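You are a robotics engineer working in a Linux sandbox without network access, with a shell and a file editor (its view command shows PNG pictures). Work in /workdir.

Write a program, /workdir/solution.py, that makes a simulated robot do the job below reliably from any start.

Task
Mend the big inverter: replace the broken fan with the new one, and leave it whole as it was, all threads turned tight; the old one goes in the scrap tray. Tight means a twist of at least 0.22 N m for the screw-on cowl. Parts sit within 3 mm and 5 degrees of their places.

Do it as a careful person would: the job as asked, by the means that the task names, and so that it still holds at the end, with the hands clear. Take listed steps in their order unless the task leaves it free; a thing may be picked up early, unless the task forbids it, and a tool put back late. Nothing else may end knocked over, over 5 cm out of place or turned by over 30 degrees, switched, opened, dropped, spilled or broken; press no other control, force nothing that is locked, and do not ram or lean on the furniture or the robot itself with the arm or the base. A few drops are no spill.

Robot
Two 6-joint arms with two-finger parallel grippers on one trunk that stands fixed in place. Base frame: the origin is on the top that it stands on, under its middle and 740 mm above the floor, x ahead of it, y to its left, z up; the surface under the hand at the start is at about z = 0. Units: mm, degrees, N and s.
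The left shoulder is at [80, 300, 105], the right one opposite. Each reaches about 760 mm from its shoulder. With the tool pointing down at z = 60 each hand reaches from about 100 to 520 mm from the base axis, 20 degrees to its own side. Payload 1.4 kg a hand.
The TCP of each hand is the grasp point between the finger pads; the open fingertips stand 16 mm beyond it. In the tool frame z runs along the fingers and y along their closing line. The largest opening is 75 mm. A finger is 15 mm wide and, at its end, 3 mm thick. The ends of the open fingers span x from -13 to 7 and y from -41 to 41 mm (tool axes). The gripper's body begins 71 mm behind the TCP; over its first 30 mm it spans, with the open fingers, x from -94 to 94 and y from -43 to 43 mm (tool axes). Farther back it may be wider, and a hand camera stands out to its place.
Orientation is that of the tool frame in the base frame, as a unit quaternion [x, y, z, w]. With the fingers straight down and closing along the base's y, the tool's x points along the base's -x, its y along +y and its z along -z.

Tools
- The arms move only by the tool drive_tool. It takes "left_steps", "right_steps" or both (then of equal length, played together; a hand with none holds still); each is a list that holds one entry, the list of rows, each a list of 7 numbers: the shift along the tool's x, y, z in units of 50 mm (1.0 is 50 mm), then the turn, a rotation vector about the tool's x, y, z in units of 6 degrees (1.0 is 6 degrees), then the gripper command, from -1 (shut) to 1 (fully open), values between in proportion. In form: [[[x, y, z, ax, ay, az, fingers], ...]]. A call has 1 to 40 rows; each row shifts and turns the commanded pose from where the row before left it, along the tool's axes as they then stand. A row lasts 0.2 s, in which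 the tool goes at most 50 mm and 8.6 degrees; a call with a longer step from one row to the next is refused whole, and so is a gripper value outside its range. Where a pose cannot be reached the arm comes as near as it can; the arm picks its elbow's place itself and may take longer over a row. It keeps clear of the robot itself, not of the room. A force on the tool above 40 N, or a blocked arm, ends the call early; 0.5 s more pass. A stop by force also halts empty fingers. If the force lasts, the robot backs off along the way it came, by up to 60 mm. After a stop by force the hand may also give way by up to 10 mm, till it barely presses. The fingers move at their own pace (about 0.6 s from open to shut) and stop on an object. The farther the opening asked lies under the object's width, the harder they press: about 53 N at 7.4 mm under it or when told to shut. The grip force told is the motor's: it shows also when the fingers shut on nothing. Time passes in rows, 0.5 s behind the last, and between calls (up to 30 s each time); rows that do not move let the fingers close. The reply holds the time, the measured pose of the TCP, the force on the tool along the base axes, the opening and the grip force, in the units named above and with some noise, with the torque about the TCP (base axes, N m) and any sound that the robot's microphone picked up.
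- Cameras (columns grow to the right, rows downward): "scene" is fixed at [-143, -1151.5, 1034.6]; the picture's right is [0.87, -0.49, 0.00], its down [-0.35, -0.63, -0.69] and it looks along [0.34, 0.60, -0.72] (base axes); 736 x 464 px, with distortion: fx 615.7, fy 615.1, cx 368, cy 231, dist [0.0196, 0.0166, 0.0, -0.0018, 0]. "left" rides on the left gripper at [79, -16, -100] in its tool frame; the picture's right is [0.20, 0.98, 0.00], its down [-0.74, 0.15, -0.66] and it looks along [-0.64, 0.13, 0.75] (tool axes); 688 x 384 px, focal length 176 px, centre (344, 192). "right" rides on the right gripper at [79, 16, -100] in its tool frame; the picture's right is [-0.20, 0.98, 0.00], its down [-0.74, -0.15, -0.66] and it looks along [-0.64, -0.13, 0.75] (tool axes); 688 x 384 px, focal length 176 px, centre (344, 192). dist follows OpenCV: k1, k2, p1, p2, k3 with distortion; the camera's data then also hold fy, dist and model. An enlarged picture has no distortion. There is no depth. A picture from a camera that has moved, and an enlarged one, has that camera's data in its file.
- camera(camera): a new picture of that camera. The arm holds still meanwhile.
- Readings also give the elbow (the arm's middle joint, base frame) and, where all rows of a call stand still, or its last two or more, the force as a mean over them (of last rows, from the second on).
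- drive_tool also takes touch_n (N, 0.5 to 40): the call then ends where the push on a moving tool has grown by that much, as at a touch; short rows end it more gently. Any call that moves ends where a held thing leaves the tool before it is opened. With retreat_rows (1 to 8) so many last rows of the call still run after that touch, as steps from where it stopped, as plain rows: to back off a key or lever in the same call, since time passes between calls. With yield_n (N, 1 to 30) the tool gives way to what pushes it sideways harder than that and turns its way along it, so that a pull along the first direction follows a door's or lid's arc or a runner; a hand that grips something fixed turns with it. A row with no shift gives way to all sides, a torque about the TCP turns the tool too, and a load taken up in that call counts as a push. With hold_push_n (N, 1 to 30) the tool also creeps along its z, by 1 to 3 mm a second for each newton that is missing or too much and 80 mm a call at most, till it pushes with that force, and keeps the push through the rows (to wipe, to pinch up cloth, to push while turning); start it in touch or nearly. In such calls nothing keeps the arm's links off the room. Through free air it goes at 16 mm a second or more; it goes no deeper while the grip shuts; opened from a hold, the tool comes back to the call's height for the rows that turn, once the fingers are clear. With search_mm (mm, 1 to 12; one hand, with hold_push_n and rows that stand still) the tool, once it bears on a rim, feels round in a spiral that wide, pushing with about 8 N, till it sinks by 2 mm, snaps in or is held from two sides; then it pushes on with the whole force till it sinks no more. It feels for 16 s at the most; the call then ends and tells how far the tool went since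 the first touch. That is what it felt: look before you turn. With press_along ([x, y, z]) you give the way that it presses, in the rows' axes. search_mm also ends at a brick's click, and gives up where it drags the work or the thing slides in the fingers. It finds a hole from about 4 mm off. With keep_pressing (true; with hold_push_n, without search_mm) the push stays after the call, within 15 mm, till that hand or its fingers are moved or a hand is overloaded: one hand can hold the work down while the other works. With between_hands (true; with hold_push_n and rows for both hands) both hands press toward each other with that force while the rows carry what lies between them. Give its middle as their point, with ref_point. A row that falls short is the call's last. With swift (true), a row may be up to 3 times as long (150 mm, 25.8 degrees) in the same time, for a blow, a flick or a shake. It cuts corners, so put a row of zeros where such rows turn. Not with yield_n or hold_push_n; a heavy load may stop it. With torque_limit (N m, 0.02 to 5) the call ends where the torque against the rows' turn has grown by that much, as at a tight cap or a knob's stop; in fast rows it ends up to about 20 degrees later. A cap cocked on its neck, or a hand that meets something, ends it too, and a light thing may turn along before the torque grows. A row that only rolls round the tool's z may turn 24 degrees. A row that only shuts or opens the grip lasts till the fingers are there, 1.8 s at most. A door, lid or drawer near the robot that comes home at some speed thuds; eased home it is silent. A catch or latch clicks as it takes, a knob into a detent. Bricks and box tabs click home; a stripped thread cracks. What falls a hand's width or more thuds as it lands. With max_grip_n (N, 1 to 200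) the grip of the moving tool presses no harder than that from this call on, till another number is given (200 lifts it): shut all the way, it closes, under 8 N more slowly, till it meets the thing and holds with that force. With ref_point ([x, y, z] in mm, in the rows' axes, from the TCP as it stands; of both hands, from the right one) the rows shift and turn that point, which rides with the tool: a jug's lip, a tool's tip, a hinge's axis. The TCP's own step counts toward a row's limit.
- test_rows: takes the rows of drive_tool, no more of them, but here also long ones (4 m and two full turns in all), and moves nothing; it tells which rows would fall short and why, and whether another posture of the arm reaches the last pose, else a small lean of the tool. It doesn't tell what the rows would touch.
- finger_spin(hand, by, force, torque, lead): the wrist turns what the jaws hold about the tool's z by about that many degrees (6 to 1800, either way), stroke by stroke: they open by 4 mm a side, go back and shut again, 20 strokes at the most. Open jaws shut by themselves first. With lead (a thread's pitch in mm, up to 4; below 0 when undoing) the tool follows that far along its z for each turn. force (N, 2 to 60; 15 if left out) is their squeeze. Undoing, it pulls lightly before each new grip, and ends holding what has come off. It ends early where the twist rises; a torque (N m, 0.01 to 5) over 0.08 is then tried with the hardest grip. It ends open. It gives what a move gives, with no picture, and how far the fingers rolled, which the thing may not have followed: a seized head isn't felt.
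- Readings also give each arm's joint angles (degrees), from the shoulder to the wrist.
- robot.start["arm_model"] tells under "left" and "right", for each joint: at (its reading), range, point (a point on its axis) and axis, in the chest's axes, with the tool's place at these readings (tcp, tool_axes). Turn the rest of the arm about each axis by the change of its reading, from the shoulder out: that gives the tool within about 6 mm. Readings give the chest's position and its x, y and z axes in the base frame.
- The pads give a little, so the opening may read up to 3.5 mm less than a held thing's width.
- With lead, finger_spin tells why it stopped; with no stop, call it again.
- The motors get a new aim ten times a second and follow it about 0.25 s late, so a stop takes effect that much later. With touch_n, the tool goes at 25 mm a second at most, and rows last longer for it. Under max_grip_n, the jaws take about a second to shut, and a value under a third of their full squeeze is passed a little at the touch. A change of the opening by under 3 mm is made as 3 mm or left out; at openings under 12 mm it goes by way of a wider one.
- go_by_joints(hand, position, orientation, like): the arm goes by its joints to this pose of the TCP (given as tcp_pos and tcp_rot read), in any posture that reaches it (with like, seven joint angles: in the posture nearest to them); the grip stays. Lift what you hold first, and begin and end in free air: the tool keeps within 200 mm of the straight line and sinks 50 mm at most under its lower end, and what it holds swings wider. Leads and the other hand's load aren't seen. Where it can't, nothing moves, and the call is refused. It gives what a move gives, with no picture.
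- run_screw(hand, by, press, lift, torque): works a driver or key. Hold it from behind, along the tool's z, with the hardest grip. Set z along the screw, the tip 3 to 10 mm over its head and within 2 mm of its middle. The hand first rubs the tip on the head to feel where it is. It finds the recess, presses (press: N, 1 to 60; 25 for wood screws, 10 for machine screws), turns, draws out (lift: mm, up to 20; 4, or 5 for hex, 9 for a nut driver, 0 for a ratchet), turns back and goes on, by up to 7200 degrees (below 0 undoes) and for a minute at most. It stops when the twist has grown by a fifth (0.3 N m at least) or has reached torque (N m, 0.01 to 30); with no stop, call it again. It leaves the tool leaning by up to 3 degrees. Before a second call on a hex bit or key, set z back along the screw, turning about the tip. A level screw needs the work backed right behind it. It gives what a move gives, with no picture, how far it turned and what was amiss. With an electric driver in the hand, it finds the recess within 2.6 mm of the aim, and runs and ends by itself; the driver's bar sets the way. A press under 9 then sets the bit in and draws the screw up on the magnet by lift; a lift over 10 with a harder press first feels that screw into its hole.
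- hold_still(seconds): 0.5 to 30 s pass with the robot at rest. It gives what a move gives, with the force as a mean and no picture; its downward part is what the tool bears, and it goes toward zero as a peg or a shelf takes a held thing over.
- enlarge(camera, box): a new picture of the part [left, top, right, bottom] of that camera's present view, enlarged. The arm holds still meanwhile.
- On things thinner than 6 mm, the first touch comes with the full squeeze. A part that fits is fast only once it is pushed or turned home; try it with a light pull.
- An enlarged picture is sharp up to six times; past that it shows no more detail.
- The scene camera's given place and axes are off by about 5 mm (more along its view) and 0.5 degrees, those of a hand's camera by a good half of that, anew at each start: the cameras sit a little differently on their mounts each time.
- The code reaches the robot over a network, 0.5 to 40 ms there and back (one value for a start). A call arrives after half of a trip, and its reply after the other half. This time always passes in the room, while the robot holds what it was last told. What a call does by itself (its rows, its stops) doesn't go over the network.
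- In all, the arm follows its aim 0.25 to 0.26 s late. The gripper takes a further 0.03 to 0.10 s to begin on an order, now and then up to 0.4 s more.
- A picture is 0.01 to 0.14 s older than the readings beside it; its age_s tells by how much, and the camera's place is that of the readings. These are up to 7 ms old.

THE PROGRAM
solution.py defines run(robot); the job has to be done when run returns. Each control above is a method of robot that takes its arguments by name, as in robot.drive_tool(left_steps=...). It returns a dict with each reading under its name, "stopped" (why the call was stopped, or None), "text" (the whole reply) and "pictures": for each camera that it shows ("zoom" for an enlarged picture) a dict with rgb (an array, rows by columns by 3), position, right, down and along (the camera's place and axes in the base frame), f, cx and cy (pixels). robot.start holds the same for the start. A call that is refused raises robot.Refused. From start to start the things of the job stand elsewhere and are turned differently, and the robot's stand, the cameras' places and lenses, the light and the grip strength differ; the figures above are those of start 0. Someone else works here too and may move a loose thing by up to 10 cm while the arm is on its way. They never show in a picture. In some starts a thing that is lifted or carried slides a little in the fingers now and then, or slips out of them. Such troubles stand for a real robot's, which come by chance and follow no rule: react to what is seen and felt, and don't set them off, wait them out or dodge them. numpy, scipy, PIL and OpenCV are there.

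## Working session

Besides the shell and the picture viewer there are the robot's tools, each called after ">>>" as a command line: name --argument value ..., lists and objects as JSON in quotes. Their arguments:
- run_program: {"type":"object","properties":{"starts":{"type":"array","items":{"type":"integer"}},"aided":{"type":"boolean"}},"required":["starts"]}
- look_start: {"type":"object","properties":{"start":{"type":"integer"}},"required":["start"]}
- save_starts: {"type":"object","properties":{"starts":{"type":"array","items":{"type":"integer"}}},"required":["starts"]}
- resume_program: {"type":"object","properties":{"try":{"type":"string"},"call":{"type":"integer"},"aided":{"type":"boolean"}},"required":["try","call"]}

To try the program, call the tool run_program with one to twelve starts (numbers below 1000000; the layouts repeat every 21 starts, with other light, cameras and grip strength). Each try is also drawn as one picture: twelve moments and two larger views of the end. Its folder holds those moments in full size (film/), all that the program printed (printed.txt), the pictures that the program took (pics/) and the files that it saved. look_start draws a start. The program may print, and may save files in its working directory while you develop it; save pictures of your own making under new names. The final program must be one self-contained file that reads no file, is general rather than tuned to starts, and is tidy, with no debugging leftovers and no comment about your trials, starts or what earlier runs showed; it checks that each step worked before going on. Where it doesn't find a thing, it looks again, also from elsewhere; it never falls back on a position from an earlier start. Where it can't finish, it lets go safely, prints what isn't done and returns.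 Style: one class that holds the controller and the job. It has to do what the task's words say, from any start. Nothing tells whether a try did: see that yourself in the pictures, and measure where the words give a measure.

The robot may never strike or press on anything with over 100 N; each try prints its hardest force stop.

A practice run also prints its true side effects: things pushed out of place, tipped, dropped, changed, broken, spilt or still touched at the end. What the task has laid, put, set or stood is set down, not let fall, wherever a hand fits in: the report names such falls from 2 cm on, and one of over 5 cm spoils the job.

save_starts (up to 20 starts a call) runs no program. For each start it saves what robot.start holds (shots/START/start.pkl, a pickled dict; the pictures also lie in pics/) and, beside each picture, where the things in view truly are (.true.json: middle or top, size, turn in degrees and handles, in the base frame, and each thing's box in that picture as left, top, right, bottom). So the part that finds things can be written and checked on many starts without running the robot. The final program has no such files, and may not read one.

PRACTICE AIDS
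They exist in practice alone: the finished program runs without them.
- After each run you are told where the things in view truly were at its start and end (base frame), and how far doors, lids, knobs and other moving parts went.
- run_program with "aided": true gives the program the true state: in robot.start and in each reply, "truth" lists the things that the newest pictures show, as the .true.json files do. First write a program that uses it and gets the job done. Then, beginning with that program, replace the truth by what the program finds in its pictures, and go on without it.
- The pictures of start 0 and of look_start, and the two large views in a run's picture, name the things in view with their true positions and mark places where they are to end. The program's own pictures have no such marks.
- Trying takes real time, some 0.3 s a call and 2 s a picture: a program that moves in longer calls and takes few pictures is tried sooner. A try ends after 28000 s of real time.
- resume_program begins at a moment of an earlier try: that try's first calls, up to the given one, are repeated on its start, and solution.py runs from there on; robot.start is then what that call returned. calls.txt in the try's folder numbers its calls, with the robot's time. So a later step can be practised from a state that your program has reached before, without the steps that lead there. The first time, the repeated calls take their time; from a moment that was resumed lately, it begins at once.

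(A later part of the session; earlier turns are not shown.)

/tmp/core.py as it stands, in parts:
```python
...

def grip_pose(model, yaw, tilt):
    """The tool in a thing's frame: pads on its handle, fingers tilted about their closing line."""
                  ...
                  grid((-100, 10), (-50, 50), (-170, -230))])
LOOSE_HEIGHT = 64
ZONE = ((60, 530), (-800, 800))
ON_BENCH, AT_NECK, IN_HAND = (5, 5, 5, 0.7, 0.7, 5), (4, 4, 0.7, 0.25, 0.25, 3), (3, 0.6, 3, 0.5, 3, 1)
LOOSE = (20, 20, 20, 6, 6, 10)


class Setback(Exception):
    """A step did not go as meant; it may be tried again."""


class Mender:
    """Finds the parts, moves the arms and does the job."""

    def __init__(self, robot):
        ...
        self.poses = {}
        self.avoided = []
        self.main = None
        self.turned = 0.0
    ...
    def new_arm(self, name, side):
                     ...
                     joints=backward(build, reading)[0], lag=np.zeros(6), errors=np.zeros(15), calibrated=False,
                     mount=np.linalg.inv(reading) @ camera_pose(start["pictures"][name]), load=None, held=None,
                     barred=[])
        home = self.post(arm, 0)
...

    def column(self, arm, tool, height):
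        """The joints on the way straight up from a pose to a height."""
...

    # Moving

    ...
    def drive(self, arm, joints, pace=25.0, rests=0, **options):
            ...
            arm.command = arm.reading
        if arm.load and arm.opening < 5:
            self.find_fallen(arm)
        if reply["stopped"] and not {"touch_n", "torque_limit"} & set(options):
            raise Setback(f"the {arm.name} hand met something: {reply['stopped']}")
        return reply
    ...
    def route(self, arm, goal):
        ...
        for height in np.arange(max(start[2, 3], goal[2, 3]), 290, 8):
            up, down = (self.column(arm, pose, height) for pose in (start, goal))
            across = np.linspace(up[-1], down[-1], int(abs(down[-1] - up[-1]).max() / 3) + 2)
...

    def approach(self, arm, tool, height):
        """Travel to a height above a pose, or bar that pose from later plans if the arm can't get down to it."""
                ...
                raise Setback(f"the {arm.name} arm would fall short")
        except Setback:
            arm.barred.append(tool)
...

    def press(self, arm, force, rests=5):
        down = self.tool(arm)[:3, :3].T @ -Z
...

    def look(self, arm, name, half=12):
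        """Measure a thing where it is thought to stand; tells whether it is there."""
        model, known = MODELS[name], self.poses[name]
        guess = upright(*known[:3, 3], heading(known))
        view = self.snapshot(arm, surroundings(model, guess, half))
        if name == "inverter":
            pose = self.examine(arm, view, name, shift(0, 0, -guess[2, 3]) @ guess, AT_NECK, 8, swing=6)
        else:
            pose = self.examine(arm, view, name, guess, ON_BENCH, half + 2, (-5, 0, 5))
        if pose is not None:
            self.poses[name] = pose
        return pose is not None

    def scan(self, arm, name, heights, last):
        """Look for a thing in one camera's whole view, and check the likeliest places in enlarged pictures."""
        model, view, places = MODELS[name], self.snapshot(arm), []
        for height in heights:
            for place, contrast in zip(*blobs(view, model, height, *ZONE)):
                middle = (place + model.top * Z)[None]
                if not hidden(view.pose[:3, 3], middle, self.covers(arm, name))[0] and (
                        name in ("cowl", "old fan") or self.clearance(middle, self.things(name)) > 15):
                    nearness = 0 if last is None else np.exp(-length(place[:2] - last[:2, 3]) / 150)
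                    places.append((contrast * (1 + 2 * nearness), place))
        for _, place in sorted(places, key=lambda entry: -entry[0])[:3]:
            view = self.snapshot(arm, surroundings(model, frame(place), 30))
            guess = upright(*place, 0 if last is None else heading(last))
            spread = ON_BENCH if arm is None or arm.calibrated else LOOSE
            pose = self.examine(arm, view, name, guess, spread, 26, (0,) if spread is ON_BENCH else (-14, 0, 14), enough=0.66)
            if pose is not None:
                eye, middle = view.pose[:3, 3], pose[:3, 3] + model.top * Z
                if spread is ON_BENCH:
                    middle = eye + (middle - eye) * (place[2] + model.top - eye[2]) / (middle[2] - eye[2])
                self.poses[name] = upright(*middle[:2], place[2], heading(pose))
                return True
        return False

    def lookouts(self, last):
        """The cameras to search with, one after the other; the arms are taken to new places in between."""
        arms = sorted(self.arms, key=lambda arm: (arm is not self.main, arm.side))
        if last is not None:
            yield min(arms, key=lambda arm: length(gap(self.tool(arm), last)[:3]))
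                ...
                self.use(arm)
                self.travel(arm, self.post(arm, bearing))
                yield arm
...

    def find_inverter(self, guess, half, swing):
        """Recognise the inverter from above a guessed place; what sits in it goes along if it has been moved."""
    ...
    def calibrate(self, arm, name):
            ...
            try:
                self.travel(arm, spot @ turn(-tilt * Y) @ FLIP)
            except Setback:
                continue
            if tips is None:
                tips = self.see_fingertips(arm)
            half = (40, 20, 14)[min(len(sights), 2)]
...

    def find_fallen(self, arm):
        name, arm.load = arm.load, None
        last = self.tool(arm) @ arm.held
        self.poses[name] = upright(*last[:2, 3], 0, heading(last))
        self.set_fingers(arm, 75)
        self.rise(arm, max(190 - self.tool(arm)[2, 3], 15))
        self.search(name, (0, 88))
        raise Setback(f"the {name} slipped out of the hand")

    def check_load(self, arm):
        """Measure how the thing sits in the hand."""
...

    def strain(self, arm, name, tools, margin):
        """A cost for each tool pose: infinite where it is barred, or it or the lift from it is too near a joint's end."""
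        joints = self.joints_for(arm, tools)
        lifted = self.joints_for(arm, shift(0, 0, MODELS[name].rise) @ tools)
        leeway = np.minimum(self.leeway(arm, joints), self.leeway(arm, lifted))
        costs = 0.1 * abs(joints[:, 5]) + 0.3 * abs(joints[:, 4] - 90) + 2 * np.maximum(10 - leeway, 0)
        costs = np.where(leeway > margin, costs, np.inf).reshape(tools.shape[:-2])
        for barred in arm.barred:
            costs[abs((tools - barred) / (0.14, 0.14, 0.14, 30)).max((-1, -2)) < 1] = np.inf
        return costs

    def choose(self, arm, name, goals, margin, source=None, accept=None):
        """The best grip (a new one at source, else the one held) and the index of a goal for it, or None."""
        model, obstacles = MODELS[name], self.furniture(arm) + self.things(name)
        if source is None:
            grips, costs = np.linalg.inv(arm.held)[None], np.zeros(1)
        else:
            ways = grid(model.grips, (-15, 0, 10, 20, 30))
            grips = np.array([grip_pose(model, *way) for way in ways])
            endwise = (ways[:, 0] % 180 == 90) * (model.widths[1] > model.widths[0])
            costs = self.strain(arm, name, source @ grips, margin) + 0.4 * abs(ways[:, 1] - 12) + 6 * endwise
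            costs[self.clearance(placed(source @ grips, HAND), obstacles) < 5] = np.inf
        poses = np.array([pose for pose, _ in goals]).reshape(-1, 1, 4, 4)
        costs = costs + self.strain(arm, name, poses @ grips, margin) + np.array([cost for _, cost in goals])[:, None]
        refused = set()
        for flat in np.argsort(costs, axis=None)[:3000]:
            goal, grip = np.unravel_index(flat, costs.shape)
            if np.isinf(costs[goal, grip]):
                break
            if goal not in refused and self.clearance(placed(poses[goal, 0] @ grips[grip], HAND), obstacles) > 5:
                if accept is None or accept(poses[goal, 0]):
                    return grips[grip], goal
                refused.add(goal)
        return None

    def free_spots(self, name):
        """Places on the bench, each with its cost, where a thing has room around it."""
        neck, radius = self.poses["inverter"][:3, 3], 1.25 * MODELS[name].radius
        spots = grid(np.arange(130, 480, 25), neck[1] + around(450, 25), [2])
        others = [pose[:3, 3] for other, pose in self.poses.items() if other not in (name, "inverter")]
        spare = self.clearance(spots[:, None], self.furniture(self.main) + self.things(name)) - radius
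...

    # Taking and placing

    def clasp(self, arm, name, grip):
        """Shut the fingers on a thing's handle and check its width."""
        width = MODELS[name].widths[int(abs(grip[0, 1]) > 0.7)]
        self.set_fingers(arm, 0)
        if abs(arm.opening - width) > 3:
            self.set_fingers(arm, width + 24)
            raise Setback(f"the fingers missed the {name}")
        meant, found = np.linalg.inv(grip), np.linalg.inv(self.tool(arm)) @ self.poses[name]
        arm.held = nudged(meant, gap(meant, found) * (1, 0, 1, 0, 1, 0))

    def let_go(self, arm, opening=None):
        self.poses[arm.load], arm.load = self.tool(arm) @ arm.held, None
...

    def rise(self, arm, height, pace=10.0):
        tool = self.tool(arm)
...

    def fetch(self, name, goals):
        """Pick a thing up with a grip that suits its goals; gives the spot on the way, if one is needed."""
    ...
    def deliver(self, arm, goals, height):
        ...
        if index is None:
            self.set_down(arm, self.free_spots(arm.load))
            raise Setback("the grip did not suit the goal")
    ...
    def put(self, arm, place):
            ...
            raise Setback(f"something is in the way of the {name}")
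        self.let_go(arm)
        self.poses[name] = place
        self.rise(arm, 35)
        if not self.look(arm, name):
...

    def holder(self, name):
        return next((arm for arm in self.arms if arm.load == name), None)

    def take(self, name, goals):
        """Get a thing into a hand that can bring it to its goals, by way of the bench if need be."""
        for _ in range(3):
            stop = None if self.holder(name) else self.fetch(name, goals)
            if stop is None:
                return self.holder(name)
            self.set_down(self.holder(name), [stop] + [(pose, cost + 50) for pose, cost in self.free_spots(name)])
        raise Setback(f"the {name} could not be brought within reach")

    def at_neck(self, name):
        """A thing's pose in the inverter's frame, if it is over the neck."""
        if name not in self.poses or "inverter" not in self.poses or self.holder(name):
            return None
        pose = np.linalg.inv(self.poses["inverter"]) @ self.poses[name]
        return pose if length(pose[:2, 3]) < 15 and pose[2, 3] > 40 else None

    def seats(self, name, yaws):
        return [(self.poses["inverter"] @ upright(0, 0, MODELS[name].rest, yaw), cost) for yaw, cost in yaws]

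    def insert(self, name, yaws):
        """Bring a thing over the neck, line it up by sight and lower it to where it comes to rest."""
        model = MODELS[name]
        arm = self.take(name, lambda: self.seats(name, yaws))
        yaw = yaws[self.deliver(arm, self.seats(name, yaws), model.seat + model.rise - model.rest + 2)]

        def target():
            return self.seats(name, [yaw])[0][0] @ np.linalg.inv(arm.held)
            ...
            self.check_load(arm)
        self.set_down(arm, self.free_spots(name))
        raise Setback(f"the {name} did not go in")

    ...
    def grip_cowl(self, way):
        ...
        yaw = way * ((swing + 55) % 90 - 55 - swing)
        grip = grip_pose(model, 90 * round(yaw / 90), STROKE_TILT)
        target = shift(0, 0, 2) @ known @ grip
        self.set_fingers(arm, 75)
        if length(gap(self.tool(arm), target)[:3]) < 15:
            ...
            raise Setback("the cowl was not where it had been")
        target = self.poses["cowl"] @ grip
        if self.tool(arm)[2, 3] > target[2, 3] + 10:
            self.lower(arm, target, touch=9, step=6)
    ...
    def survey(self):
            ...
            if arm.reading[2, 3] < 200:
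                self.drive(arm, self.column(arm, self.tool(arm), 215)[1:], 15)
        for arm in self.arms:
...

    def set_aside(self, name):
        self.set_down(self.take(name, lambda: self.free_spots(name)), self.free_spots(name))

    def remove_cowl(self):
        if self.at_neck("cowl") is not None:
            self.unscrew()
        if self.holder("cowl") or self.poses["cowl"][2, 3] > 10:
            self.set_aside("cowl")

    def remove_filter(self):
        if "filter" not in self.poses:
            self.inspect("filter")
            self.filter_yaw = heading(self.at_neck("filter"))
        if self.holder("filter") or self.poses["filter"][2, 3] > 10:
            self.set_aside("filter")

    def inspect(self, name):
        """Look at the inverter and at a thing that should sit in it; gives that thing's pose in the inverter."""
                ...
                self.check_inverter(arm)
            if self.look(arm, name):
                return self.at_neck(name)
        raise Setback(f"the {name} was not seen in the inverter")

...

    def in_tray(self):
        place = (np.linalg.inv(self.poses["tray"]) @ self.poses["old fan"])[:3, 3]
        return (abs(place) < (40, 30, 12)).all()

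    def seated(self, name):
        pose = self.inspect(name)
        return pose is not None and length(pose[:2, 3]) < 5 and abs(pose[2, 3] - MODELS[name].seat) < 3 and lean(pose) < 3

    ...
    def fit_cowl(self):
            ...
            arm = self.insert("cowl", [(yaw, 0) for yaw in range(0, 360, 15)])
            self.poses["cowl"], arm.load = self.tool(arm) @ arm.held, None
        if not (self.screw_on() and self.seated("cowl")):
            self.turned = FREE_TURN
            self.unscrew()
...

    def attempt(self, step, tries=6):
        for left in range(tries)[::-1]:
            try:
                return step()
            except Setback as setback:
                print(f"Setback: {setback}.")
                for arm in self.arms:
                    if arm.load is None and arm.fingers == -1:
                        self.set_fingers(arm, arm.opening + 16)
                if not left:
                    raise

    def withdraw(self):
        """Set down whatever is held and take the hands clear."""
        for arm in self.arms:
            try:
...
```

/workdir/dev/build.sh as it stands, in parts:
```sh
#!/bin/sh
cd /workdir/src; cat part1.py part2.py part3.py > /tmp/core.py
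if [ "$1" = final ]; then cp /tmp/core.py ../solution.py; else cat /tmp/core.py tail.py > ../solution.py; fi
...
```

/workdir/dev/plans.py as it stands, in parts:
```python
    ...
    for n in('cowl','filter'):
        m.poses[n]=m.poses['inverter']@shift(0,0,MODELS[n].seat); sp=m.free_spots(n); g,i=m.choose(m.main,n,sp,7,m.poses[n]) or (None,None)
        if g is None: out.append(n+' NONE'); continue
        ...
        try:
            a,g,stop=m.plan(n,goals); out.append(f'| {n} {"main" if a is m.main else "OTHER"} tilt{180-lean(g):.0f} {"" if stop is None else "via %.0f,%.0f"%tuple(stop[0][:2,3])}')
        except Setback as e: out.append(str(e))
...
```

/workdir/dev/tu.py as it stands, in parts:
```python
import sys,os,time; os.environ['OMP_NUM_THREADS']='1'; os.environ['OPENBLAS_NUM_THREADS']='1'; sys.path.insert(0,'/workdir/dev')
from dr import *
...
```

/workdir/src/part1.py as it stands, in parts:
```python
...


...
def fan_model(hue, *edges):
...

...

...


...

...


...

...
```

```bash
cd /workdir; cat > /tmp/e.py <<'E'
import sys; sys.path.insert(0,'/workdir/dev')
from ed import F
with F('part1.py') as f:
    f.between('def grain(','def edge_grain','''def grain(view, blur):
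    """The direction of the picture's sharp edges, whichever side is lighter, as cosine and sine of twice their angle."""
    blur = max(blur, 1)
    right, down = (fine - broad / 3 for fine, broad in zip(slope_fields(view, blur), slope_fields(view, 3 * blur)))
    strength = (right ** 2 + down ** 2).mean(2, keepdims=True) + 0.012 ** 2
    return np.dstack([(right ** 2 - down ** 2).mean(2), 2 * (right * down).mean(2)]) / strength


''')
    i=f.s.index('def likely_attitudes'); f.s=f.s[:i]+'''def likely_attitudes(view, model, middle):
    """Out of all attitudes of a thing near a point, the distinct poses that suit the picture best."""
    scale, reach, trials = pixels_per_mm(view, middle), 11, []
    cell, ray = 3 * scale, (middle - view.pose[:3, 3]) / length(middle - view.pose[:3, 3])
    field = cv2.GaussianBlur(grain(view, 0.8 * scale), (0, 0), 2.2 * scale)
    field = cv2.resize(field, None, fx=1 / cell, fy=1 / cell, interpolation=cv2.INTER_AREA)
    windows = sliding_window_view(np.pad(field, [(reach, reach + 1)] * 2 + [(0, 0)]), [2 * reach + 1] * 2, (0, 1))
    for index, yaw in grid(range(300), model.form.yaws):
        attitude = (upright(*middle, 137.508 * index) @ turn(np.degrees(np.arccos(1 - (index + 0.5) / 150)) * Y)
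                    @ upright(0, 0, -model.top / 2, yaw))
        edges = visible(view, attitude, model.form)
        for depth in (-16, 0, 16, 32):
            pose = frame(depth * ray) @ attitude
            pixels, ways, weights = edge_grain(view, pose, edges)
            columns, rows = np.clip((pixels + 0.5) / cell, 0, field.shape[1::-1]).astype(int).T
            scores = np.tensordot(ways * weights[:, None], windows[rows, columns], 2) / np.sqrt(weights.sum() + 10)
            offset = np.subtract(np.unravel_index(scores.argmax(), scores.shape), reach)[::-1] * cell
            trials.append((scores.max(), frame(view.pose[:3, :2] @ offset / pixels_per_mm(view, pose[:3, 3])) @ pose))
    poses = []
    for _, pose in sorted(trials, key=lambda trial: -trial[0])[:500]:
        if all(length(pose[:3, 3] - other[:3, 3]) > 15 or pose[:3, 2] @ other[:3, 2] < 0.95 for other in poses):
            poses.append(pose)
    return poses[:12]


def recognise_tumbled(view, model, guess, bodies):
    """The pose of a thing that lies in any attitude near a guess, or None; of its like turns, that nearest the guess."""
    middle = middle_of(model, guess)
    field = grain(view, 0.35 * pixels_per_mm(view, middle))
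    marked = Record(edges=np.vstack([model.form.edges, model.form.marks]), solids=model.form.solids + model.solids[1:])

    def support(pose, shape):
        edges = visible(view, pose, shape, bodies)
        if len(edges) == 0:
            return 0.0, 0.0
        pixels, ways, weights = edge_grain(view, pose, edges)
        agreement = weights @ (sample(field, pixels[None])[0] * ways).sum(1)
        return agreement - 0.3 * weights.sum(), agreement / (weights.sum() + 20)

    def ranked(poses, shape):
        for reach in (4, 2.5, 1.5):
            poses = [fit(view, pose, shape, [10] * 6, bodies, reach)[0] for pose in poses]
        return sorted(poses, key=lambda pose: support(pose, shape), reverse=True)

    def by_marks(pose):
        turns = [pose @ flip @ turn(angle * Z) for flip in (np.eye(4), shift(0, 0, model.top) @ turn(180 * Y))
                 for angle in model.form.turns]
        return max(turns, key=lambda turned: support(turned, marked)[0] - 0.03 * length(gap(guess, turned)[3:]))

    best = ranked(map(by_marks, ranked([guess, *likely_attitudes(view, model, middle)], model.form)[:5]), marked)[0]
    for steps in np.random.default_rng(0).normal(0, 4, (4, 10, 6)):
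        best = ranked([best, *(nudged(best, step) for step in steps)], marked)[0]
    best = by_marks(best)
    return best if support(best, marked)[1] > 0.48 else None
'''
    f.rep('''def finger_solids(''','''def middle_of(model, pose):
    return pose[:3, 3] + model.top / 2 * pose[:3, 2]


def finger_solids(''')
    f.rep('''yaws=yaws,
                  turns=range(0, 360, 6), solids=''','''yaws=yaws,
                  turns=range(0, 360, 6), sides=range(0, 360, 30), half=radius, hollow=True,
                  solids=''')
    f.rep('turns=range(0, 360, 90))','turns=range(0, 360, 90), sides=range(0, 360, 90), half=30, hollow=False)')
with F('part2.py') as f:
    f.between('def grip_pose','PLAY =','''def pinch(pads, tilt, width, cost):
    """A grip, in a thing's frame. The pads close along the y of their frame, tilted about it, and leave along its z."""
    return Record(pose=pads @ turn(-tilt * Y) @ FLIP @ shift(0, 0, -10), away=pads[:3, 2], width=width, cost=cost)


def handle_grip(model, yaw, tilt):
    width = model.widths[int(yaw % 180 == 90)]
    return pinch(upright(0, 0, model.hold, yaw), tilt, width, 0.4 * abs(tilt - 12) + 6 * (width > model.widths[0]))


def usual_grips(model):
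    return [handle_grip(model, yaw, tilt) for yaw, tilt in grid(model.grips, (-15, 0, 10, 20, 30))]


def all_grips(model):
    """Also those for a thing that has tumbled: aslant, by its two faces, by a cup's wall and across a fan's frame."""
    form, grips = model.form, usual_grips(model)
    grips += [handle_grip(model, yaw, tilt) for yaw, tilt in grid(model.grips, (-45, -30, 45))]
    for side, yaw, tilt in grid(form.sides, (90, 270), (-25, 0, 25)):
        rim = turn(side * Z) @ shift(form.half - 2, 0, 0)
        grips.append(pinch(rim @ shift(-2, 0, model.top / 2) @ turn(90 * Y) @ turn(yaw * Z), tilt, model.top, 25))
        if form.hollow:
            grips.append(pinch(rim @ shift(0, 0, 4) @ FLIP @ turn(yaw * Z), tilt, 4, 25 + 0.4 * abs(tilt)))
    if not form.hollow:
        grips += [pinch(upright(0, 0, model.top / 2, side) @ turn(tilt * Y) @ shift(0, 0, 5), 0, 2 * form.half, 20)
                  for side, tilt in grid(form.sides, range(0, 360, 15))]
    return grips


''')
    f.rep('''LOOSE = (20, 20, 20, 6, 6, 10)
''','''LOOSE = (20, 20, 20, 6, 6, 10)
HOVER = 32
''')
with F('part3.py') as f:
    f.rep('''class Setback(Exception):
    """A step did not go as meant; it may be tried again."""


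''','')
    f.rep('''    """Finds the parts, moves the arms and does the job."""''','''    """Finds the parts, moves the arms and does the job. A step that goes wrong raises RuntimeError and is tried again."""''')
    f.rep('''        self.avoided = []
''','''        self.fallen = set()
        self.avoided = []
''')
    f.rep('''load=None, held=None,
                     barred=[])''','''load=None, held=None,
                     grip=None, barred=[], blocked=False)''')
    f.between('    def column(','    # Moving','''    def line(self, arm, tool, step):
        """The joints on a straight way from a pose."""
        return np.array([self.within_reach(arm, shift(*part) @ tool)
                         for part in np.linspace(ZERO, step, int(length(step) / 15) + 2)])

''')
    f.rep('(self.column(arm, pose, height) for pose in (start, goal))','(self.line(arm, pose, (height - pose[2, 3]) * Z) for pose in (start, goal))')
    f.rep('''        if arm.load and arm.opening < 5:
            self.find_fallen(arm)
        if reply["stopped"] and not {"touch_n", "torque_limit"} & set(options):
''','''        if arm.load and arm.opening < arm.grip.width / 2:
            self.find_fallen(arm)
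        arm.blocked = bool(reply["stopped"]) and not {"touch_n", "torque_limit"} & set(options)
        if arm.blocked:
            self.avoided.append(self.tool(arm)[:3, 3])
''')
    f.between('    def approach(','    def press(','''    def reaches(self, arm, goal):
        """Travel to a pose if there is a way; tells whether there was."""
        try:
            legs = self.route(arm, goal)
        except Setback:
            return False
        self.follow(arm, *legs)
        return True

    def approach(self, arm, tool, offset):
        """Travel to an offset from a pose, or bar that pose from later plans if the arm can't get on to it."""
        try:
            legs = self.route(arm, shift(*offset) @ tool)
            joints = np.vstack([*legs, self.line(arm, tool, offset)[::-1]])
            beside = self.joints_for(arm, np.array([shift(*step) @ tool for step in grid((-9, 9), (-9, 9), [0])]))
            rows = self.rows_for(arm, np.vstack([joints[::-(len(joints) // 30 + 1)][::-1], beside]), np.inf, np.inf)[0]
            if "fall short" in self.call("test_rows", **{f"{arm.name}_steps": [rows]})["text"]:
                raise Setback(f"the {arm.name} arm would fall short")
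        except Setback:
            arm.barred.append(tool)
            return False
        self.follow(arm, *legs)
        return True

    def lower(self, arm, tool, beyond=0.0, touch=6, step=3.0, up=Z):
        """Go down to a pose, or so far beyond it, in short steps that keep to the line.

        It ends where something is in the way, and gives the height that is left.
        """
        left, halts = gap(tool, self.tool(arm))[:3] @ up, 0
        for count, height in enumerate(np.linspace(left, -beyond, int(abs(left + beyond) / step) + 2)[1:]):
            arm.command = nudged(arm.command, 0.7 * gap(arm.command, arm.reading))
            reply = self.glide(arm, shift(*height * up) @ tool, step * 0.7, touch_n=touch + 4 * halts if count else 18)
            before, left = left, gap(tool, self.tool(arm))[:3] @ up
            halts = halts + 1 if reply["stopped"] and before - left < 1.2 else 0
            if halts == 2:
                break
        return left

    def rise(self, arm, height, pace=10.0, up=Z):
        self.drive(arm, self.line(arm, self.tool(arm), height * up)[1:], pace)

''')
    f.between('    def rise(self, arm, height, pace=10.0):','    def fetch','')
    f.between('    def look(','    def lookouts','''    def look(self, arm, name, half=12):
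        """Measure a thing where it is thought to be; tells whether it is there."""
        model, known = MODELS[name], self.poses[name]
        guess = upright(*known[:3, 3], heading(known))
        if name in self.fallen:
            view = self.snapshot(arm, middle_of(model, known) + grid(*[(-1, 1)] * 3) * (model.span + half))
            pose = recognise_tumbled(view, model, known, self.covers(arm, name))
        elif name == "inverter":
            view = self.snapshot(arm, surroundings(model, guess, half))
            pose = self.examine(arm, view, name, shift(0, 0, -guess[2, 3]) @ guess, AT_NECK, 8, swing=6)
        else:
            view = self.snapshot(arm, surroundings(model, guess, half))
            pose = self.examine(arm, view, name, guess, ON_BENCH, half + 2, (-5, 0, 5))
        if pose is not None:
            self.poses[name] = pose
        return pose is not None

    def likely_places(self, arm, name, heights, last):
        """Where a camera's whole view shows something like a thing, the likeliest places first."""
        model, view, places = MODELS[name], self.snapshot(arm), []
        for height in heights:
            for place, contrast in zip(*blobs(view, model, height, *ZONE)):
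                middle = (place + model.top * Z)[None]
                if name in self.fallen:
                    possible = height == 0 or self.on_inverter(place, 35)
                else:
                    possible = name in ("cowl", "old fan") or self.clearance(middle, self.things(name)) > 15
                if possible and not hidden(view.pose[:3, 3], middle, self.covers(arm, name))[0]:
                    nearness = 0 if last is None else np.exp(-length(place[:2] - last[:2, 3]) / 150)
                    places.append((contrast * (1 + 2 * nearness), place))
        return [place for _, place in sorted(places, key=lambda entry: -entry[0])[:3]]

    def on_inverter(self, point, margin):
        lid = (self.poses["inverter"], block((-178, 88), (-78, 78), (-999, 999)))
        return self.clearance(point[None], [lid]) < margin

    def check_place(self, arm, name, place, last):
        """Tell from an enlarged picture whether a thing stands upright at a place."""
        model = MODELS[name]
        view = self.snapshot(arm, surroundings(model, frame(place), 30))
        guess = upright(*place, 0 if last is None else heading(last))
        spread = ON_BENCH if arm is None or arm.calibrated else LOOSE
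        pose = self.examine(arm, view, name, guess, spread, 26, (0,) if spread is ON_BENCH else (-14, 0, 14), enough=0.66)
        if pose is not None:
            eye, middle = view.pose[:3, 3], pose[:3, 3] + model.top * Z
            if spread is ON_BENCH:
                middle = eye + (middle - eye) * (place[2] + model.top - eye[2]) / (middle[2] - eye[2])
            self.poses[name] = upright(*middle[:2], place[2], heading(pose))
        return pose is not None

    def study(self, name, place):
        """Tell from above whether a fallen thing lies at a place, and how; two views have to agree."""
        model, sights = MODELS[name], []
        arm = min(self.arms, key=lambda arm: (not arm.calibrated, self.distance(arm, frame(place))))
        self.use(arm)
        self.poses[name] = frame(place)
        for count, swing in enumerate((0, 50, -50, 25, -25)):
            spot = upright(*middle_of(model, self.poses[name])[:2], place[2] + 2 * model.radius + 45,
                           self.bearing(arm, self.poses[name]) + swing)
            if count - len(sights) > 1 + len(sights):
                break
            if self.reaches(arm, spot @ turn(-12 * Y) @ FLIP) and self.look(arm, name, 25):
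                pose = self.poses[name]
                if any(length(pose[:3, 3] - other[:3, 3]) < 9 and pose[:3, 2] @ other[:3, 2] > 0.99 for other in sights):
                    return self.clearance(middle_of(model, pose)[None], self.things(name)) > 5
                sights.append(pose)
        return False

''')
    f.between('                self.travel(arm, self.post(arm, bearing))','    def find_inverter','''                if self.reaches(arm, self.post(arm, bearing)):
                    yield arm
                    yield None

    def search(self, name, heights=(0,)):
        """Find a thing anew: with the cameras as they stand, then from other places."""
        last, was_fitted = self.poses.get(name), self.at_neck(name) is not None
        if name in self.fallen:
            return self.search_fallen(name, last)
        if not any(self.check_place(arm, name, place, last) for arm in self.lookouts(last)
                   for place in self.likely_places(arm, name, heights, last)):
            raise Setback(f"the {name} was not found")
        if was_fitted and self.at_neck(name) is None and self.poses[name][2, 3] > 40:
            self.find_inverter(self.poses["inverter"], 110, 30)

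    def search_fallen(self, name, last):
        neck, below, studied = self.poses["inverter"][:3, 3], middle_of(MODELS[name], last) * (1, 1, 0), []
        firsts = [neck + 80 * Z] if length(below - neck) < 45 else [below + 88 * Z * self.on_inverter(below, 0)]
        for arm in self.lookouts(last):
            for place in firsts + self.likely_places(arm, name, (0, 88), last):
                if all(length(place - other) > 30 for other in studied):
                    studied.append(place)
                    if self.study(name, place):
                        return
        self.poses[name] = last
        raise Setback(f"the {name} was not found")

''')
    f.rep('''            try:
                self.travel(arm, spot @ turn(-tilt * Y) @ FLIP)
            except Setback:
                continue
''','''            if not self.reaches(arm, spot @ turn(-tilt * Y) @ FLIP):
                continue
''')
    f.between('    def find_fallen','    def check_load','''    def find_fallen(self, arm):
        name, arm.load = arm.load, None
        self.poses[name] = frame(middle_of(MODELS[name], self.tool(arm) @ arm.held) * (1, 1, 0))
        self.fallen.add(name)
        self.set_fingers(arm, 75)
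        self.rise(arm, max(190 - self.tool(arm)[2, 3], 15))
        self.search(name)
        raise Setback(f"the {name} slipped out of the hand")

''')
    f.between('    def strain(','    # Taking and placing','''    def strain(self, arm, name, tools, margin):
        """A cost for each tool pose: infinite where it is barred, too low, or it or its lift is near a joint's end."""
        costs = np.full(tools.shape[:-2], np.inf)
        usable = (tools[..., 2, :3] @ HAND.T).min(-1) + tools[..., 2, 3] > 6
        for barred in arm.barred:
            usable &= abs((tools - barred) / (0.14, 0.14, 0.14, 30)).max((-1, -2)) > 1
        if usable.any():
            joints, lifted = (self.joints_for(arm, shift(0, 0, z) @ tools[usable]) for z in (0, MODELS[name].rise))
            leeway = np.minimum(self.leeway(arm, joints), self.leeway(arm, lifted))
            effort = 0.1 * abs(joints[:, 5]) + 0.3 * abs(joints[:, 4] - 90) + 2 * np.maximum(10 - leeway, 0)
            costs[usable] = np.where(leeway > margin, effort, np.inf)
        return costs

    def crowding(self, pose, grip, obstacles):
        """A cost for how near the hand comes to anything on its way to a grip on a thing at a pose."""
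        tips = placed(grip.pose, np.vstack([TIPS + (0, min(grip.width + 17, 75) / 2, 0)]) * [[[1, 1, 1]], [[1, -1, 1]]])
        rooms = []
        for points in (placed(grip.pose, HAND), np.vstack(tips)):
            points = placed(pose, np.vstack([points + step * grip.away for step in (0, HOVER / 2, HOVER)]))
            rooms.append(min(self.clearance(points, obstacles), points[:, 2].min()))
        return 3 * max(6 - rooms[1], 0) if rooms[0] > 5 and rooms[1] > 0 else np.inf

    def choose(self, arm, name, goals, margin, source, grips, accept=None):
        """The best of the grips on a thing at source (None: in the hand) and the index of a goal for it, or None."""
        obstacles = self.furniture(arm) + self.things(name)
        tools, costs = np.array([grip.pose for grip in grips]), np.array([grip.cost for grip in grips], float)
        if source is not None:
            costs += self.strain(arm, name, source @ tools, margin)
            for index in np.flatnonzero(np.isfinite(costs)):
                costs[index] += self.crowding(source, grips[index], obstacles)
        usable, refused = np.flatnonzero(np.isfinite(costs)), set()
        poses = np.array([pose for pose, _ in goals]).reshape(-1, 1, 4, 4)
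        costs = costs[usable] + self.strain(arm, name, poses @ tools[usable], margin) + np.c_[[cost for _, cost in goals]]
        for flat in np.argsort(costs, axis=None)[:3000]:
            goal, index = np.unravel_index(flat, costs.shape)
            if np.isinf(costs[goal, index]):
                break
            if goal not in refused and self.crowding(poses[goal, 0], grips[usable[index]], obstacles) < np.inf:
                if accept is None or accept(poses[goal, 0]):
                    return grips[usable[index]], goal
                refused.add(goal)
        return None

    def free_spots(self, name, step=25):
        """Places on the bench, each with its cost, where a thing has room around it."""
        neck, radius = self.poses["inverter"][:3, 3], 1.25 * MODELS[name].radius
        spots = grid(np.arange(130, 481, step), neck[1] + around(450, step), [2])
        others = [pose[:3, 3] for other, pose in self.poses.items() if other not in (name, "inverter")]
        spare = self.clearance(spots[:, None], self.furniture(self.main) + self.things(name)) - radius
        spare = np.minimum(spare, np.min([length(spots[:, :2] - p[:2]) for p in others + self.avoided], axis=0) - 75 - radius / 2)
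        away = length(spots[:, :2] - neck[:2])
        costs = 0.08 * away + 0.5 * np.maximum(45 - spare, 0)
        usable = (spare > 8) & (self.main.side * (spots[:, 1] - neck[1]) < 280)
        return [(upright(*spot[:2], 0, yaw), cost) for spot, cost in zip(spots[usable], costs[usable])
                for yaw in range(0, 360, 30)]

    def side_spots(self, name):
        """Places on the bench for standing a thing on its side, half way to upright."""
        model = MODELS[name]
        sides = [shift(0, 0, model.form.half) @ turn(90 * Y) @ upright(0, 0, -model.top / 2, side) for side in model.form.sides]
        return [(spot @ side, cost + 200) for spot, cost in self.free_spots(name, 50) for side in sides]

    def plan(self, name, goals):
        """The arm and grip that take a thing to one of the goals, or else to a spot on the bench on the way."""
        source, usual, fallen = self.poses[name], usual_grips(MODELS[name]), name in self.fallen
        grips = all_grips(MODELS[name]) if fallen else usual
        arms = sorted((arm for arm in self.arms if arm.calibrated or not fallen), key=lambda arm: self.distance(arm, source))
        finishers = [self.main] + [arm for arm in arms if arm is not self.main and name == "old fan"]
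        spots = [(pose, cost + 0.04 * length(gap(source, pose)[:3])) for pose, cost in self.free_spots(name, 25 + 25 * fallen)]
        ways = [(finishers, goals, usual, None),
                (arms, spots, grips, lambda spot: any(self.choose(arm, name, goals, 9, spot, usual) for arm in finishers))]
        if fallen:
            sides = self.side_spots(name)
            ways += [(arms, sides, grips, lambda spot: self.choose(self.main, name, spots, 9, spot, grips)),
                     (arms, spots + sides, grips, None)]
        for margin in (7, 3):
            for hands, places, choices, accept in ways:
                for arm in hands:
                    choice = self.choose(arm, name, places, margin, source, choices, accept)
                    if choice:
                        return arm, choice[0], None if places is goals else places[choice[1]][0]
        raise Setback(f"no grip on the {name} is within reach")

''')
    f.between('    def clasp(','    def let_go','''    def clasp(self, arm, name, grip):
        """Shut the fingers on a thing and check its width."""
        self.set_fingers(arm, 0)
        if abs(arm.opening - grip.width) > 3:
            self.set_fingers(arm, grip.width + 24)
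            raise Setback(f"the fingers missed the {name}")
        meant, found = np.linalg.inv(grip.pose), np.linalg.inv(self.tool(arm)) @ self.poses[name]
        arm.grip, arm.held = grip, nudged(meant, gap(meant, found) * (1, 0, 1, 0, 1, 0))

''')
    f.between('    def let_go','    def holder','''    def let_go(self, arm, height):
        """Open the fingers and draw them off the load."""
        name, arm.load = arm.load, None
        self.poses[name] = self.tool(arm) @ arm.held
        (self.fallen.add if lean(self.poses[name]) > 30 else self.fallen.discard)(name)
        self.set_fingers(arm, arm.opening + 16)
        self.rise(arm, height, up=self.poses[name][:3, :3] @ arm.grip.away)

    def fetch(self, name, goals):
        """Pick a thing up with a grip that suits its goals; gives the spot on the way, if one is needed."""
        for _ in range(25):
            known = self.poses[name]
            arm, grip, stop = self.plan(name, goals())
            self.use(arm)
            if not arm.calibrated:
                self.calibrate(arm, name)
                continue
            self.set_fingers(arm, grip.width + 17)
            if not self.approach(arm, known @ grip.pose, HOVER * known[:3, :3] @ grip.away):
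                continue
            if not self.look(arm, name, 22):
                self.search(name, (0, 88) if name != "old fan" else (0, 55, 88))
            elif length(gap(known, self.poses[name])[:3]) < 15 and length(gap(known, self.poses[name])[3:]) < 10:
                break
        else:
            raise Setback(f"the {name} was not where it had been seen")
        target, up = self.poses[name] @ grip.pose, self.poses[name][:3, :3] @ grip.away
        self.settle(arm, shift(*28 * up) @ target, 2.5, 2)
        if self.lower(arm, target, touch=9, step=6, up=up) > 5:
            self.rise(arm, 25, up=up)
            arm.barred.append(target)
            raise Setback(f"the fingers were stopped short of the {name}")
        self.settle(arm, target, 1.5, 3)
        self.clasp(arm, name, grip)
        arm.load = name
        self.rise(arm, 12, 3)
        self.rise(arm, MODELS[name].rise - 8)
        self.check_load(arm)
        return stop

    def carry(self, arm, goals, height):
        """Take the load to a height above the best of the goals; gives that goal's index, or None if none suits."""
        grip = Record(**{**vars(arm.grip), "pose": np.linalg.inv(arm.held)})
        for _ in range(25):
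            choice = self.choose(arm, arm.load, goals, 2, None, [grip])
            if choice is None:
                break
            if self.approach(arm, goals[choice[1]][0] @ grip.pose, height * Z):
                self.check_load(arm)
                return choice[1]
        return None

    def deliver(self, arm, goals, height):
        index = self.carry(arm, goals, height)
        if index is None:
            self.set_down(arm)
            raise Setback("the grip did not suit the goal")
        return index

    def put(self, arm, place):
        """Lower the load till it stands, let go, and see that it is there."""
        name = arm.load
        target = place @ np.linalg.inv(arm.held)
        self.settle(arm, shift(0, 0, self.tool(arm)[2, 3] - target[2, 3]) @ target, 3, 3)
        if self.lower(arm, target, 14, step=6) > 10:
            self.avoided.append(place[:3, 3])
            self.rise(arm, 25)
            raise Setback(f"something is in the way of the {name}")
        self.let_go(arm, 35)
        self.poses[name] = place
        if not self.look(arm, name):
            self.search(name)

    def set_down(self, arm, stop=None):
        """Set the load down on the bench: at the planned stop, else upright anywhere, else on its side."""
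        name = arm.load
        spots = [(stop, -99)] * (stop is not None) + self.free_spots(name)
        spots += self.side_spots(name) if name in self.fallen else []
        index = self.carry(arm, spots, LOOSE_HEIGHT + 8)
        if index is None:
            raise Setback(f"no room to set the {name} down")
        self.put(arm, spots[index][0])

''')
    f.between('    def take(','    def seats','''    def take(self, name, goals):
        """Get a thing into a hand that can bring it to its goals, by way of the bench if need be."""
        for _ in range(6):
            stop = None if self.holder(name) else self.fetch(name, goals)
            if stop is None:
                return self.holder(name)
            self.set_down(self.holder(name), stop)
        raise Setback(f"the {name} could not be brought within reach")

    def set_aside(self, name):
        """See to it that a thing stands upright on the bench."""
        for _ in range(6):
            if not self.holder(name) and name not in self.fallen and self.poses[name][2, 3] < 10:
                return
            stop = None if self.holder(name) else self.fetch(name, lambda: self.free_spots(name))
            self.set_down(self.holder(name), stop)
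        raise Setback(f"the {name} could not be set aside")

    def at_neck(self, name):
        """A thing's pose in the inverter's frame, if it sits over the neck."""
        if name not in self.poses or "inverter" not in self.poses or self.holder(name) or name in self.fallen:
            return None
        pose = np.linalg.inv(self.poses["inverter"]) @ self.poses[name]
        return pose if length(pose[:2, 3]) < 15 and pose[2, 3] > 40 else None

''')
    f.rep('''        self.set_down(arm, self.free_spots(name))
        raise Setback(f"the {name} did not go in")''','''        self.set_down(arm)
        raise Setback(f"the {name} did not go in")''')
    f.rep('''        grip = grip_pose(model, 90 * round(yaw / 90), STROKE_TILT)
        target = shift(0, 0, 2) @ known @ grip
''','''        grip = handle_grip(model, 90 * round(yaw / 90), STROKE_TILT)
        target = shift(0, 0, 2) @ known @ grip.pose
''')
    f.rep('''        target = self.poses["cowl"] @ grip
''','''        target = self.poses["cowl"] @ grip.pose
''')
    f.rep('''                self.drive(arm, self.column(arm, self.tool(arm), 215)[1:], 15)''','''                self.rise(arm, 215 - arm.reading[2, 3], 15)''')
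    f.between('''    def set_aside(self, name):
        self.set_down(self.take''','    def inspect','''    def remove_cowl(self):
        if self.at_neck("cowl") is not None:
            self.unscrew()
        self.set_aside("cowl")

    def remove_filter(self):
        if self.filter_yaw is None:
            self.filter_yaw = heading(self.inspect("filter"))
        self.set_aside("filter")

''')
    f.rep('''            if self.look(arm, name):
                return self.at_neck(name)
''','''            if self.look(arm, name):
                return np.linalg.inv(self.poses["inverter"]) @ self.poses[name]
''')
    f.rep('return pose is not None and length(pose[:2, 3]) < 5','return length(pose[:2, 3]) < 5')
    f.between('    def in_tray','    def seated','''    def in_tray(self):
        middle = middle_of(MODELS["old fan"], np.linalg.inv(self.poses["tray"]) @ self.poses["old fan"])
        return (abs(middle) < (50, 40, 38)).all()

''')
    f.rep('''        self.let_go(arm)
        self.rise(arm, 40)
''','''        self.let_go(arm, 40)
''')
    f.rep('''        self.let_go(arm)
        self.rise(arm, 30)
''','''        self.let_go(arm, 30)
''')
    f.rep('''            self.poses["cowl"], arm.load = self.tool(arm) @ arm.held, None
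''','''            self.poses["cowl"], arm.load = self.tool(arm) @ arm.held, None
            self.fallen.discard("cowl")
''')
    f.rep('self.set_down(arm, self.free_spots(arm.load))','self.set_down(arm)')
    f.between('    def attempt(','    def withdraw','''    def attempt(self, step, tries=6):
        for left in range(tries)[::-1]:
            try:
                return step()
            except Setback as setback:
                print(f"Setback: {setback}.")
                for arm in self.arms:
                    if arm.load is None and arm.fingers == -1:
                        self.set_fingers(arm, arm.opening + 16)
                    if arm.blocked:
                        self.rise(arm, 30, 5)
                if not left:
                    raise

''')
    f.rep('''                    if self.study(name, place):
                        return
''','''                    if self.study(name, place):
                        return self.note_if_upright(name)
''')
    f.rep('''    def find_inverter(self''','''    def note_if_upright(self, name):
        """A thing that has landed level on the bench, or a cowl back on its neck, counts as fallen no longer."""
        pose = np.linalg.inv(self.poses["inverter"]) @ self.poses[name]
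        on_neck = name == "cowl" and length(pose[:2, 3]) < 6 and pose[2, 3] < 96
        if lean(pose) < 4 and (pose[2, 3] < 10 or on_neck):
            self.fallen.discard(name)

    def find_inverter(self''')
    f.s=f.s.replace('Setback(','RuntimeError(').replace('except Setback','except RuntimeError')
with F('part2.py') as f:
    f.rep('LOOSE_HEIGHT = 64','TIPS = np.array([(x, y, z) for xs, ys, z in (((-7.5, 5), (0, 3.5), 17), ((-24, -10, 5), (0, 9), -5)) for x in xs for y in ys])\nLOOSE_HEIGHT = 64')
with F('tail.py') as f:
    f.rep("look scan search","look check_place study search")
    f.rep("_solve = Mender.solve_errors","""_tum = recognise_tumbled
def recognise_tumbled(view, model, guess, bodies):
    name = next(n for n, m in MODELS.items() if m is model); _S.v += 1; r = _tum(view, model, guess, bodies); _S.fits = []
    tn = {'cowl': 'screw-on cowl', 'filter': 'dust filter', 'old fan': 'broken fan'}.get(name, name); t = _S.truth.get(tn)
    _log(f'   t{_S.v}', name, 'FAIL' if r is None else f'OK {r[:3, 3] + r[:3, 2] * model.height / 2} lean {lean(r):.0f} axis {r[:3, 2]}', 'truth', t and (t['centre'], t['tilt']))
    v = Record(**{**vars(view), 'rgb': cv2.imencode('.jpg', view.rgb.astype(np.uint8), [cv2.IMWRITE_JPEG_QUALITY, 97])[1]})
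    pickle.dump((name, v, guess, None, None, bodies, r, guess if r is None else r, t), open(f'v{_S.v}.pkl', 'wb'))
    return r
_solve = Mender.solve_errors""")
    f.rep("    if isinstance(x, Record): return getattr(x, 'name', 'R')","    if isinstance(x, Record): return getattr(x, 'name', None) or (f'grip(w{x.width} c{x.cost:.0f} phi{180 - lean(x.pose):.0f})' if hasattr(x, 'width') else 'R')\n    if isinstance(x, np.ndarray) and x.shape == (3,): return str(x)")
    f.rep("_attempt(self, step, 3)","_attempt(self, step, 4)")
E
python3 /tmp/e.py; dev/build.sh; python3 -m pyflakes /tmp/core.py 2>&1 | head; sed -i 's/g,i=m.choose(m.main,n,sp,7,m.poses\[n\])/g,i=m.choose(m.main,n,sp,7,m.poses[n],usual_grips(MODELS[n]))/; s/lean(g)/lean(g.pose)/; s/stop\[0\]\[:2,3\]/stop[:2,3]/; s/except Setback/except RuntimeError/' dev/plans.py; python3 dev/plans.py
```

```text
python3.13: No module named pyflakesTraceback (most recent call last):
  File "/tmp/e.py", line 79, in <module>
        f.between('def grip_pose','PLAY =','''def pinch(pads, tilt, width, cost):
        ~~~~~~~~~^^^^^^^^^^^^^^^^^^^^^^^^^^^^^^^^^^^^^^^^^^^^^^^^^^^^^^^^^^^^^^^^
        """A grip, in a thing's frame. The pads close along the y of their frame, tilted about it, and leave along its z."""
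        ^^^^^^^^^^^^^^^^^^^^^^^^^^^^^^^^^^^^^^^^^^^^^^^^^^^^^^^^^^^^^^^^^^^^^^^^^^^^^^^^^^^^^^^^^^^^^^^^^^^^^^^^^^^^^^^^^^^^
    ...<26 lines>...
    
    
    ''')
    ^^^^
  File "/workdir/dev/ed.py", line 11, in between
    assert s.s.count(a)==1,'count: '+a
           ^^^^^^^^^^^^^^^
AssertionError: count: def grip_pose
Traceback (most recent call last):
  File "/workdir/dev/plans.py", line 17, in <module>
    m.poses[n]=m.poses['inverter']@shift(0,0,MODELS[n].seat); sp=m.free_spots(n); g,i=m.choose(m.main,n,sp,7,m.poses[n],usual_grips(MODELS[n])) or (None,None)
                                                                                                                        ^^^^^^^^^^^
NameError: name 'usual_grips' is not defined
```

```bash
cd /workdir; python3 - <<'E'
s=open('/tmp/e.py').read()
i=s.index("with F('part1.py')"); j=s.index("with F('part2.py')")
s=s[:i]+s[j:].replace("F('part2.py')","F('part3.py')")
open('/tmp/e.py','w').write(s)
E
python3 /tmp/e.py; dev/build.sh; python3 dev/plans.py
```

```text
0 cowl 405,-503 filter 130,-128 | old fan main tilt10  | new fan main tilt10  0.3s
1 cowl 155,-96 filter 205,-421 | old fan main tilt10  | new fan main tilt10  0.4s
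2 cowl 255,-400 filter 230,50 | old fan main tilt10  | new fan main tilt30  0.3s
3 cowl 405,-597 filter 155,-472 | old fan main tilt10  | new fan main tilt10  0.3s
4 cowl 255,-372 filter 430,-372 | old fan main tilt10  | new fan main tilt30  0.4s
5 cowl 430,-494 filter 155,-469 | old fan main tilt10  | new fan main tilt10  0.4s
6 cowl 430,-506 filter 155,-56 | old fan main tilt10  | new fan main tilt10  0.3s
7 cowl 255,-13 filter 405,-363 | old fan main tilt10  | new fan main tilt10  0.3s
8 cowl 255,-422 filter 430,-147 | old fan main tilt10  | new fan main tilt30  0.3s
9 cowl 230,-394 filter 155,-144 | old fan main tilt10  | new fan main tilt30  0.4s
10 cowl 230,30 filter 355,-320 | old fan main tilt10  | new fan main tilt30  0.3s
11 cowl 380,76 filter 230,376 | old fan main tilt30  | new fan main tilt0 via 230,201 0.4s
12 cowl 430,-446 filter 280,-421 | old fan main tilt10  | new fan main tilt10  0.4s
13 cowl 405,-473 filter 155,-148 | old fan main tilt10  | new fan main tilt10  0.3s
14 cowl 155,-121 filter 255,-396 | old fan main tilt10  | new fan main tilt30  0.3s
15 cowl 230,-394 filter 230,-219 | old fan main tilt10  | new fan main tilt10  0.4s
16 cowl 230,135 filter 430,85 | old fan main tilt10  | new fan main tilt10  0.3s
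17 cowl 180,-87 filter 230,63 | old fan main tilt10  | new fan OTHER tilt10 via 355,138 0.4s
18 cowl 355,-473 filter 180,-448 | old fan main tilt10  | new fan main tilt10  0.4s
19 cowl 430,-524 filter 180,-449 | old fan main tilt10  | new fan main tilt10  0.4s
20 cowl 130,-484 filter 180,-209 | old fan main tilt10  | new fan main tilt10  0.4s
```

```bash
cd /workdir; cat > dev/rt.py <<'E'
import sys,os; os.environ['OMP_NUM_THREADS']='1'; os.environ['OPENBLAS_NUM_THREADS']='1'; sys.path.insert(0,'/workdir/dev')
from plans import *
ATT={'cowl':[(155,0),(90,None),(180,0)],'filter':[(180,0),(90,None),(157,0)],'new fan':[(90,0),(90,90),(146,90),(127,0),(-1,None)]}
def job(a):
    s,name,k,seed=a; rng=np.random.default_rng(seed); m=mk(s); m.main.calibrated=True; mod=MODELS[name]; tilt,roll=ATT[name][k]; neck=m.poses['inverter'][:3,3]
    m.poses.pop(name,None); pts=np.vstack([p.corners for p in mod.solids])
    if name=='cowl' and tilt==155: roll=90
    for _ in range(3000):
        R=turn(rng.uniform(0,360)*Z)@turn((tilt if tilt>0 else rng.uniform(20,100))*Y)@turn((rng.uniform(0,360) if roll is None else roll)*Z)
        if tilt<0: p=frame(neck+[0,0,90+lean(R)*.08]-R[:3,2]*12.5)@R; break
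        p=frame(neck+[*rng.uniform(-260,260,2),-placed(R,pts)[:,2].min()])@R
        if m.clearance(placed(p,pts),m.things()+m.furniture(m.main))>5 and 170<m.distance(m.main,p)<480 and p[0,3]>100 and not m.on_inverter(middle_of(mod,p),20): break
    m.poses[name]=p; m.fallen={name}; out=[]; t0=time.time(); d=m.distance(m.main,p)
    for _ in range(5):
        try: arm,g,stop=m.plan(name,m.free_spots(name))
        except RuntimeError: return name,k,0,f'{s}/{seed} r{d:.0f} '+' '.join(out)+' NOGRIP',time.time()-t0
        out.append(f'w{g.width}>{0 if stop is None else lean(stop):.0f}')
        if stop is None or lean(stop)<5: return name,k,1,' '.join(out),time.time()-t0
        m.poses[name]=stop
    return name,k,0,f'{s}/{seed} '+' '.join(out),time.time()-t0
if __name__=='__main__':
    from multiprocessing import Pool; from collections import Counter
    N=int(sys.argv[1]); jobs=[(i*2%21,n,k,i*100+k) for n in (sys.argv[2:] or ATT) for k in range(len(ATT[n])) for i in range(N)]
    with Pool(2) as P: res=P.map(job,jobs,1)
    for key in sorted({r[:2] for r in res}):
        R=[r for r in res if r[:2]==key]; print(key[0],ATT[key[0]][key[1]],sum(r[2] for r in R),'/',len(R),f'max {max(r[4] for r in R):.0f}s',dict(Counter(r[3] for r in R if r[2])),[r[3] for r in R if not r[2]])
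E
timeout 570 python3 dev/rt.py 8
```

```text
cowl (155, 0) 8 / 8 max 12s {'w4>90 w48>0': 4, 'w44>90 w14>0': 1, 'w44>90 w48>0': 1, 'w4>90 w14>0': 2} []
cowl (90, None) 7 / 8 max 7s {'w44>90 w14>0': 5, 'w44>90 w48>0': 1, 'w14>0': 1} ['10/501 w4>90 w4>90 w4>90 w4>90 w4>90']
cowl (180, 0) 7 / 8 max 26s {'w4>90 w14>0': 5, 'w4>90 w48>0': 2} ['4/202 w4>90 w4>90 w4>90 w4>90 w4>90']
filter (180, 0) 6 / 8 max 15s {'w4>90 w17>0': 6} ['4/200 w4>90 w4>90 w4>90 w4>90 w4>90', '10/500 w4>90 w4>90 w4>90 w4>90 w4>90']
filter (90, None) 8 / 8 max 1s {'w19>90 w17>0': 6, 'w17>0': 2} []
filter (157, 0) 7 / 8 max 9s {'w4>90 w17>0': 4, 'w4>90 w19>90 w17>0': 2, 'w19>90 w17>0': 1} ['2/102 w4>90 w4>90 w4>90 w4>90 w4>90']
new fan (90, 0) 7 / 8 max 1s {'w25>90 w12>0': 3, 'w12>0': 1, 'w60>90 w12>0': 2, 'w60>90 w60>0': 1} ['6/300 r460  NOGRIP']
new fan (90, 90) 8 / 8 max 2s {'w60>90 w60>0': 2, 'w60>0': 2, 'w25>90 w60>0': 2, 'w60>90 w36>0': 1, 'w25>90 w36>0': 1} []
new fan (146, 90) 5 / 8 max 3s {'w60>90 w36>0': 3, 'w60>90 w60>0': 1, 'w60>90 w60>90 w36>0': 1} ['2/102 r439  NOGRIP', '4/202 r386  NOGRIP', '14/702 r201  NOGRIP']
new fan (127, 0) 5 / 8 max 3s {'w60>90 w12>0': 2, 'w60>90 w60>90 w12>0': 1, 'w25>90 w60>0': 1, 'w60>90 w60>90 w60>0': 1} ['0/3 r181  NOGRIP', '10/503 r241  NOGRIP', '14/703 r454  NOGRIP']
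new fan (-1, None) 7 / 8 max 1s {'w25>90 w12>0': 1, 'w25>90 w36>0': 3, 'w12>0': 2, 'w36>0': 1} ['4/204 r322  NOGRIP']
```

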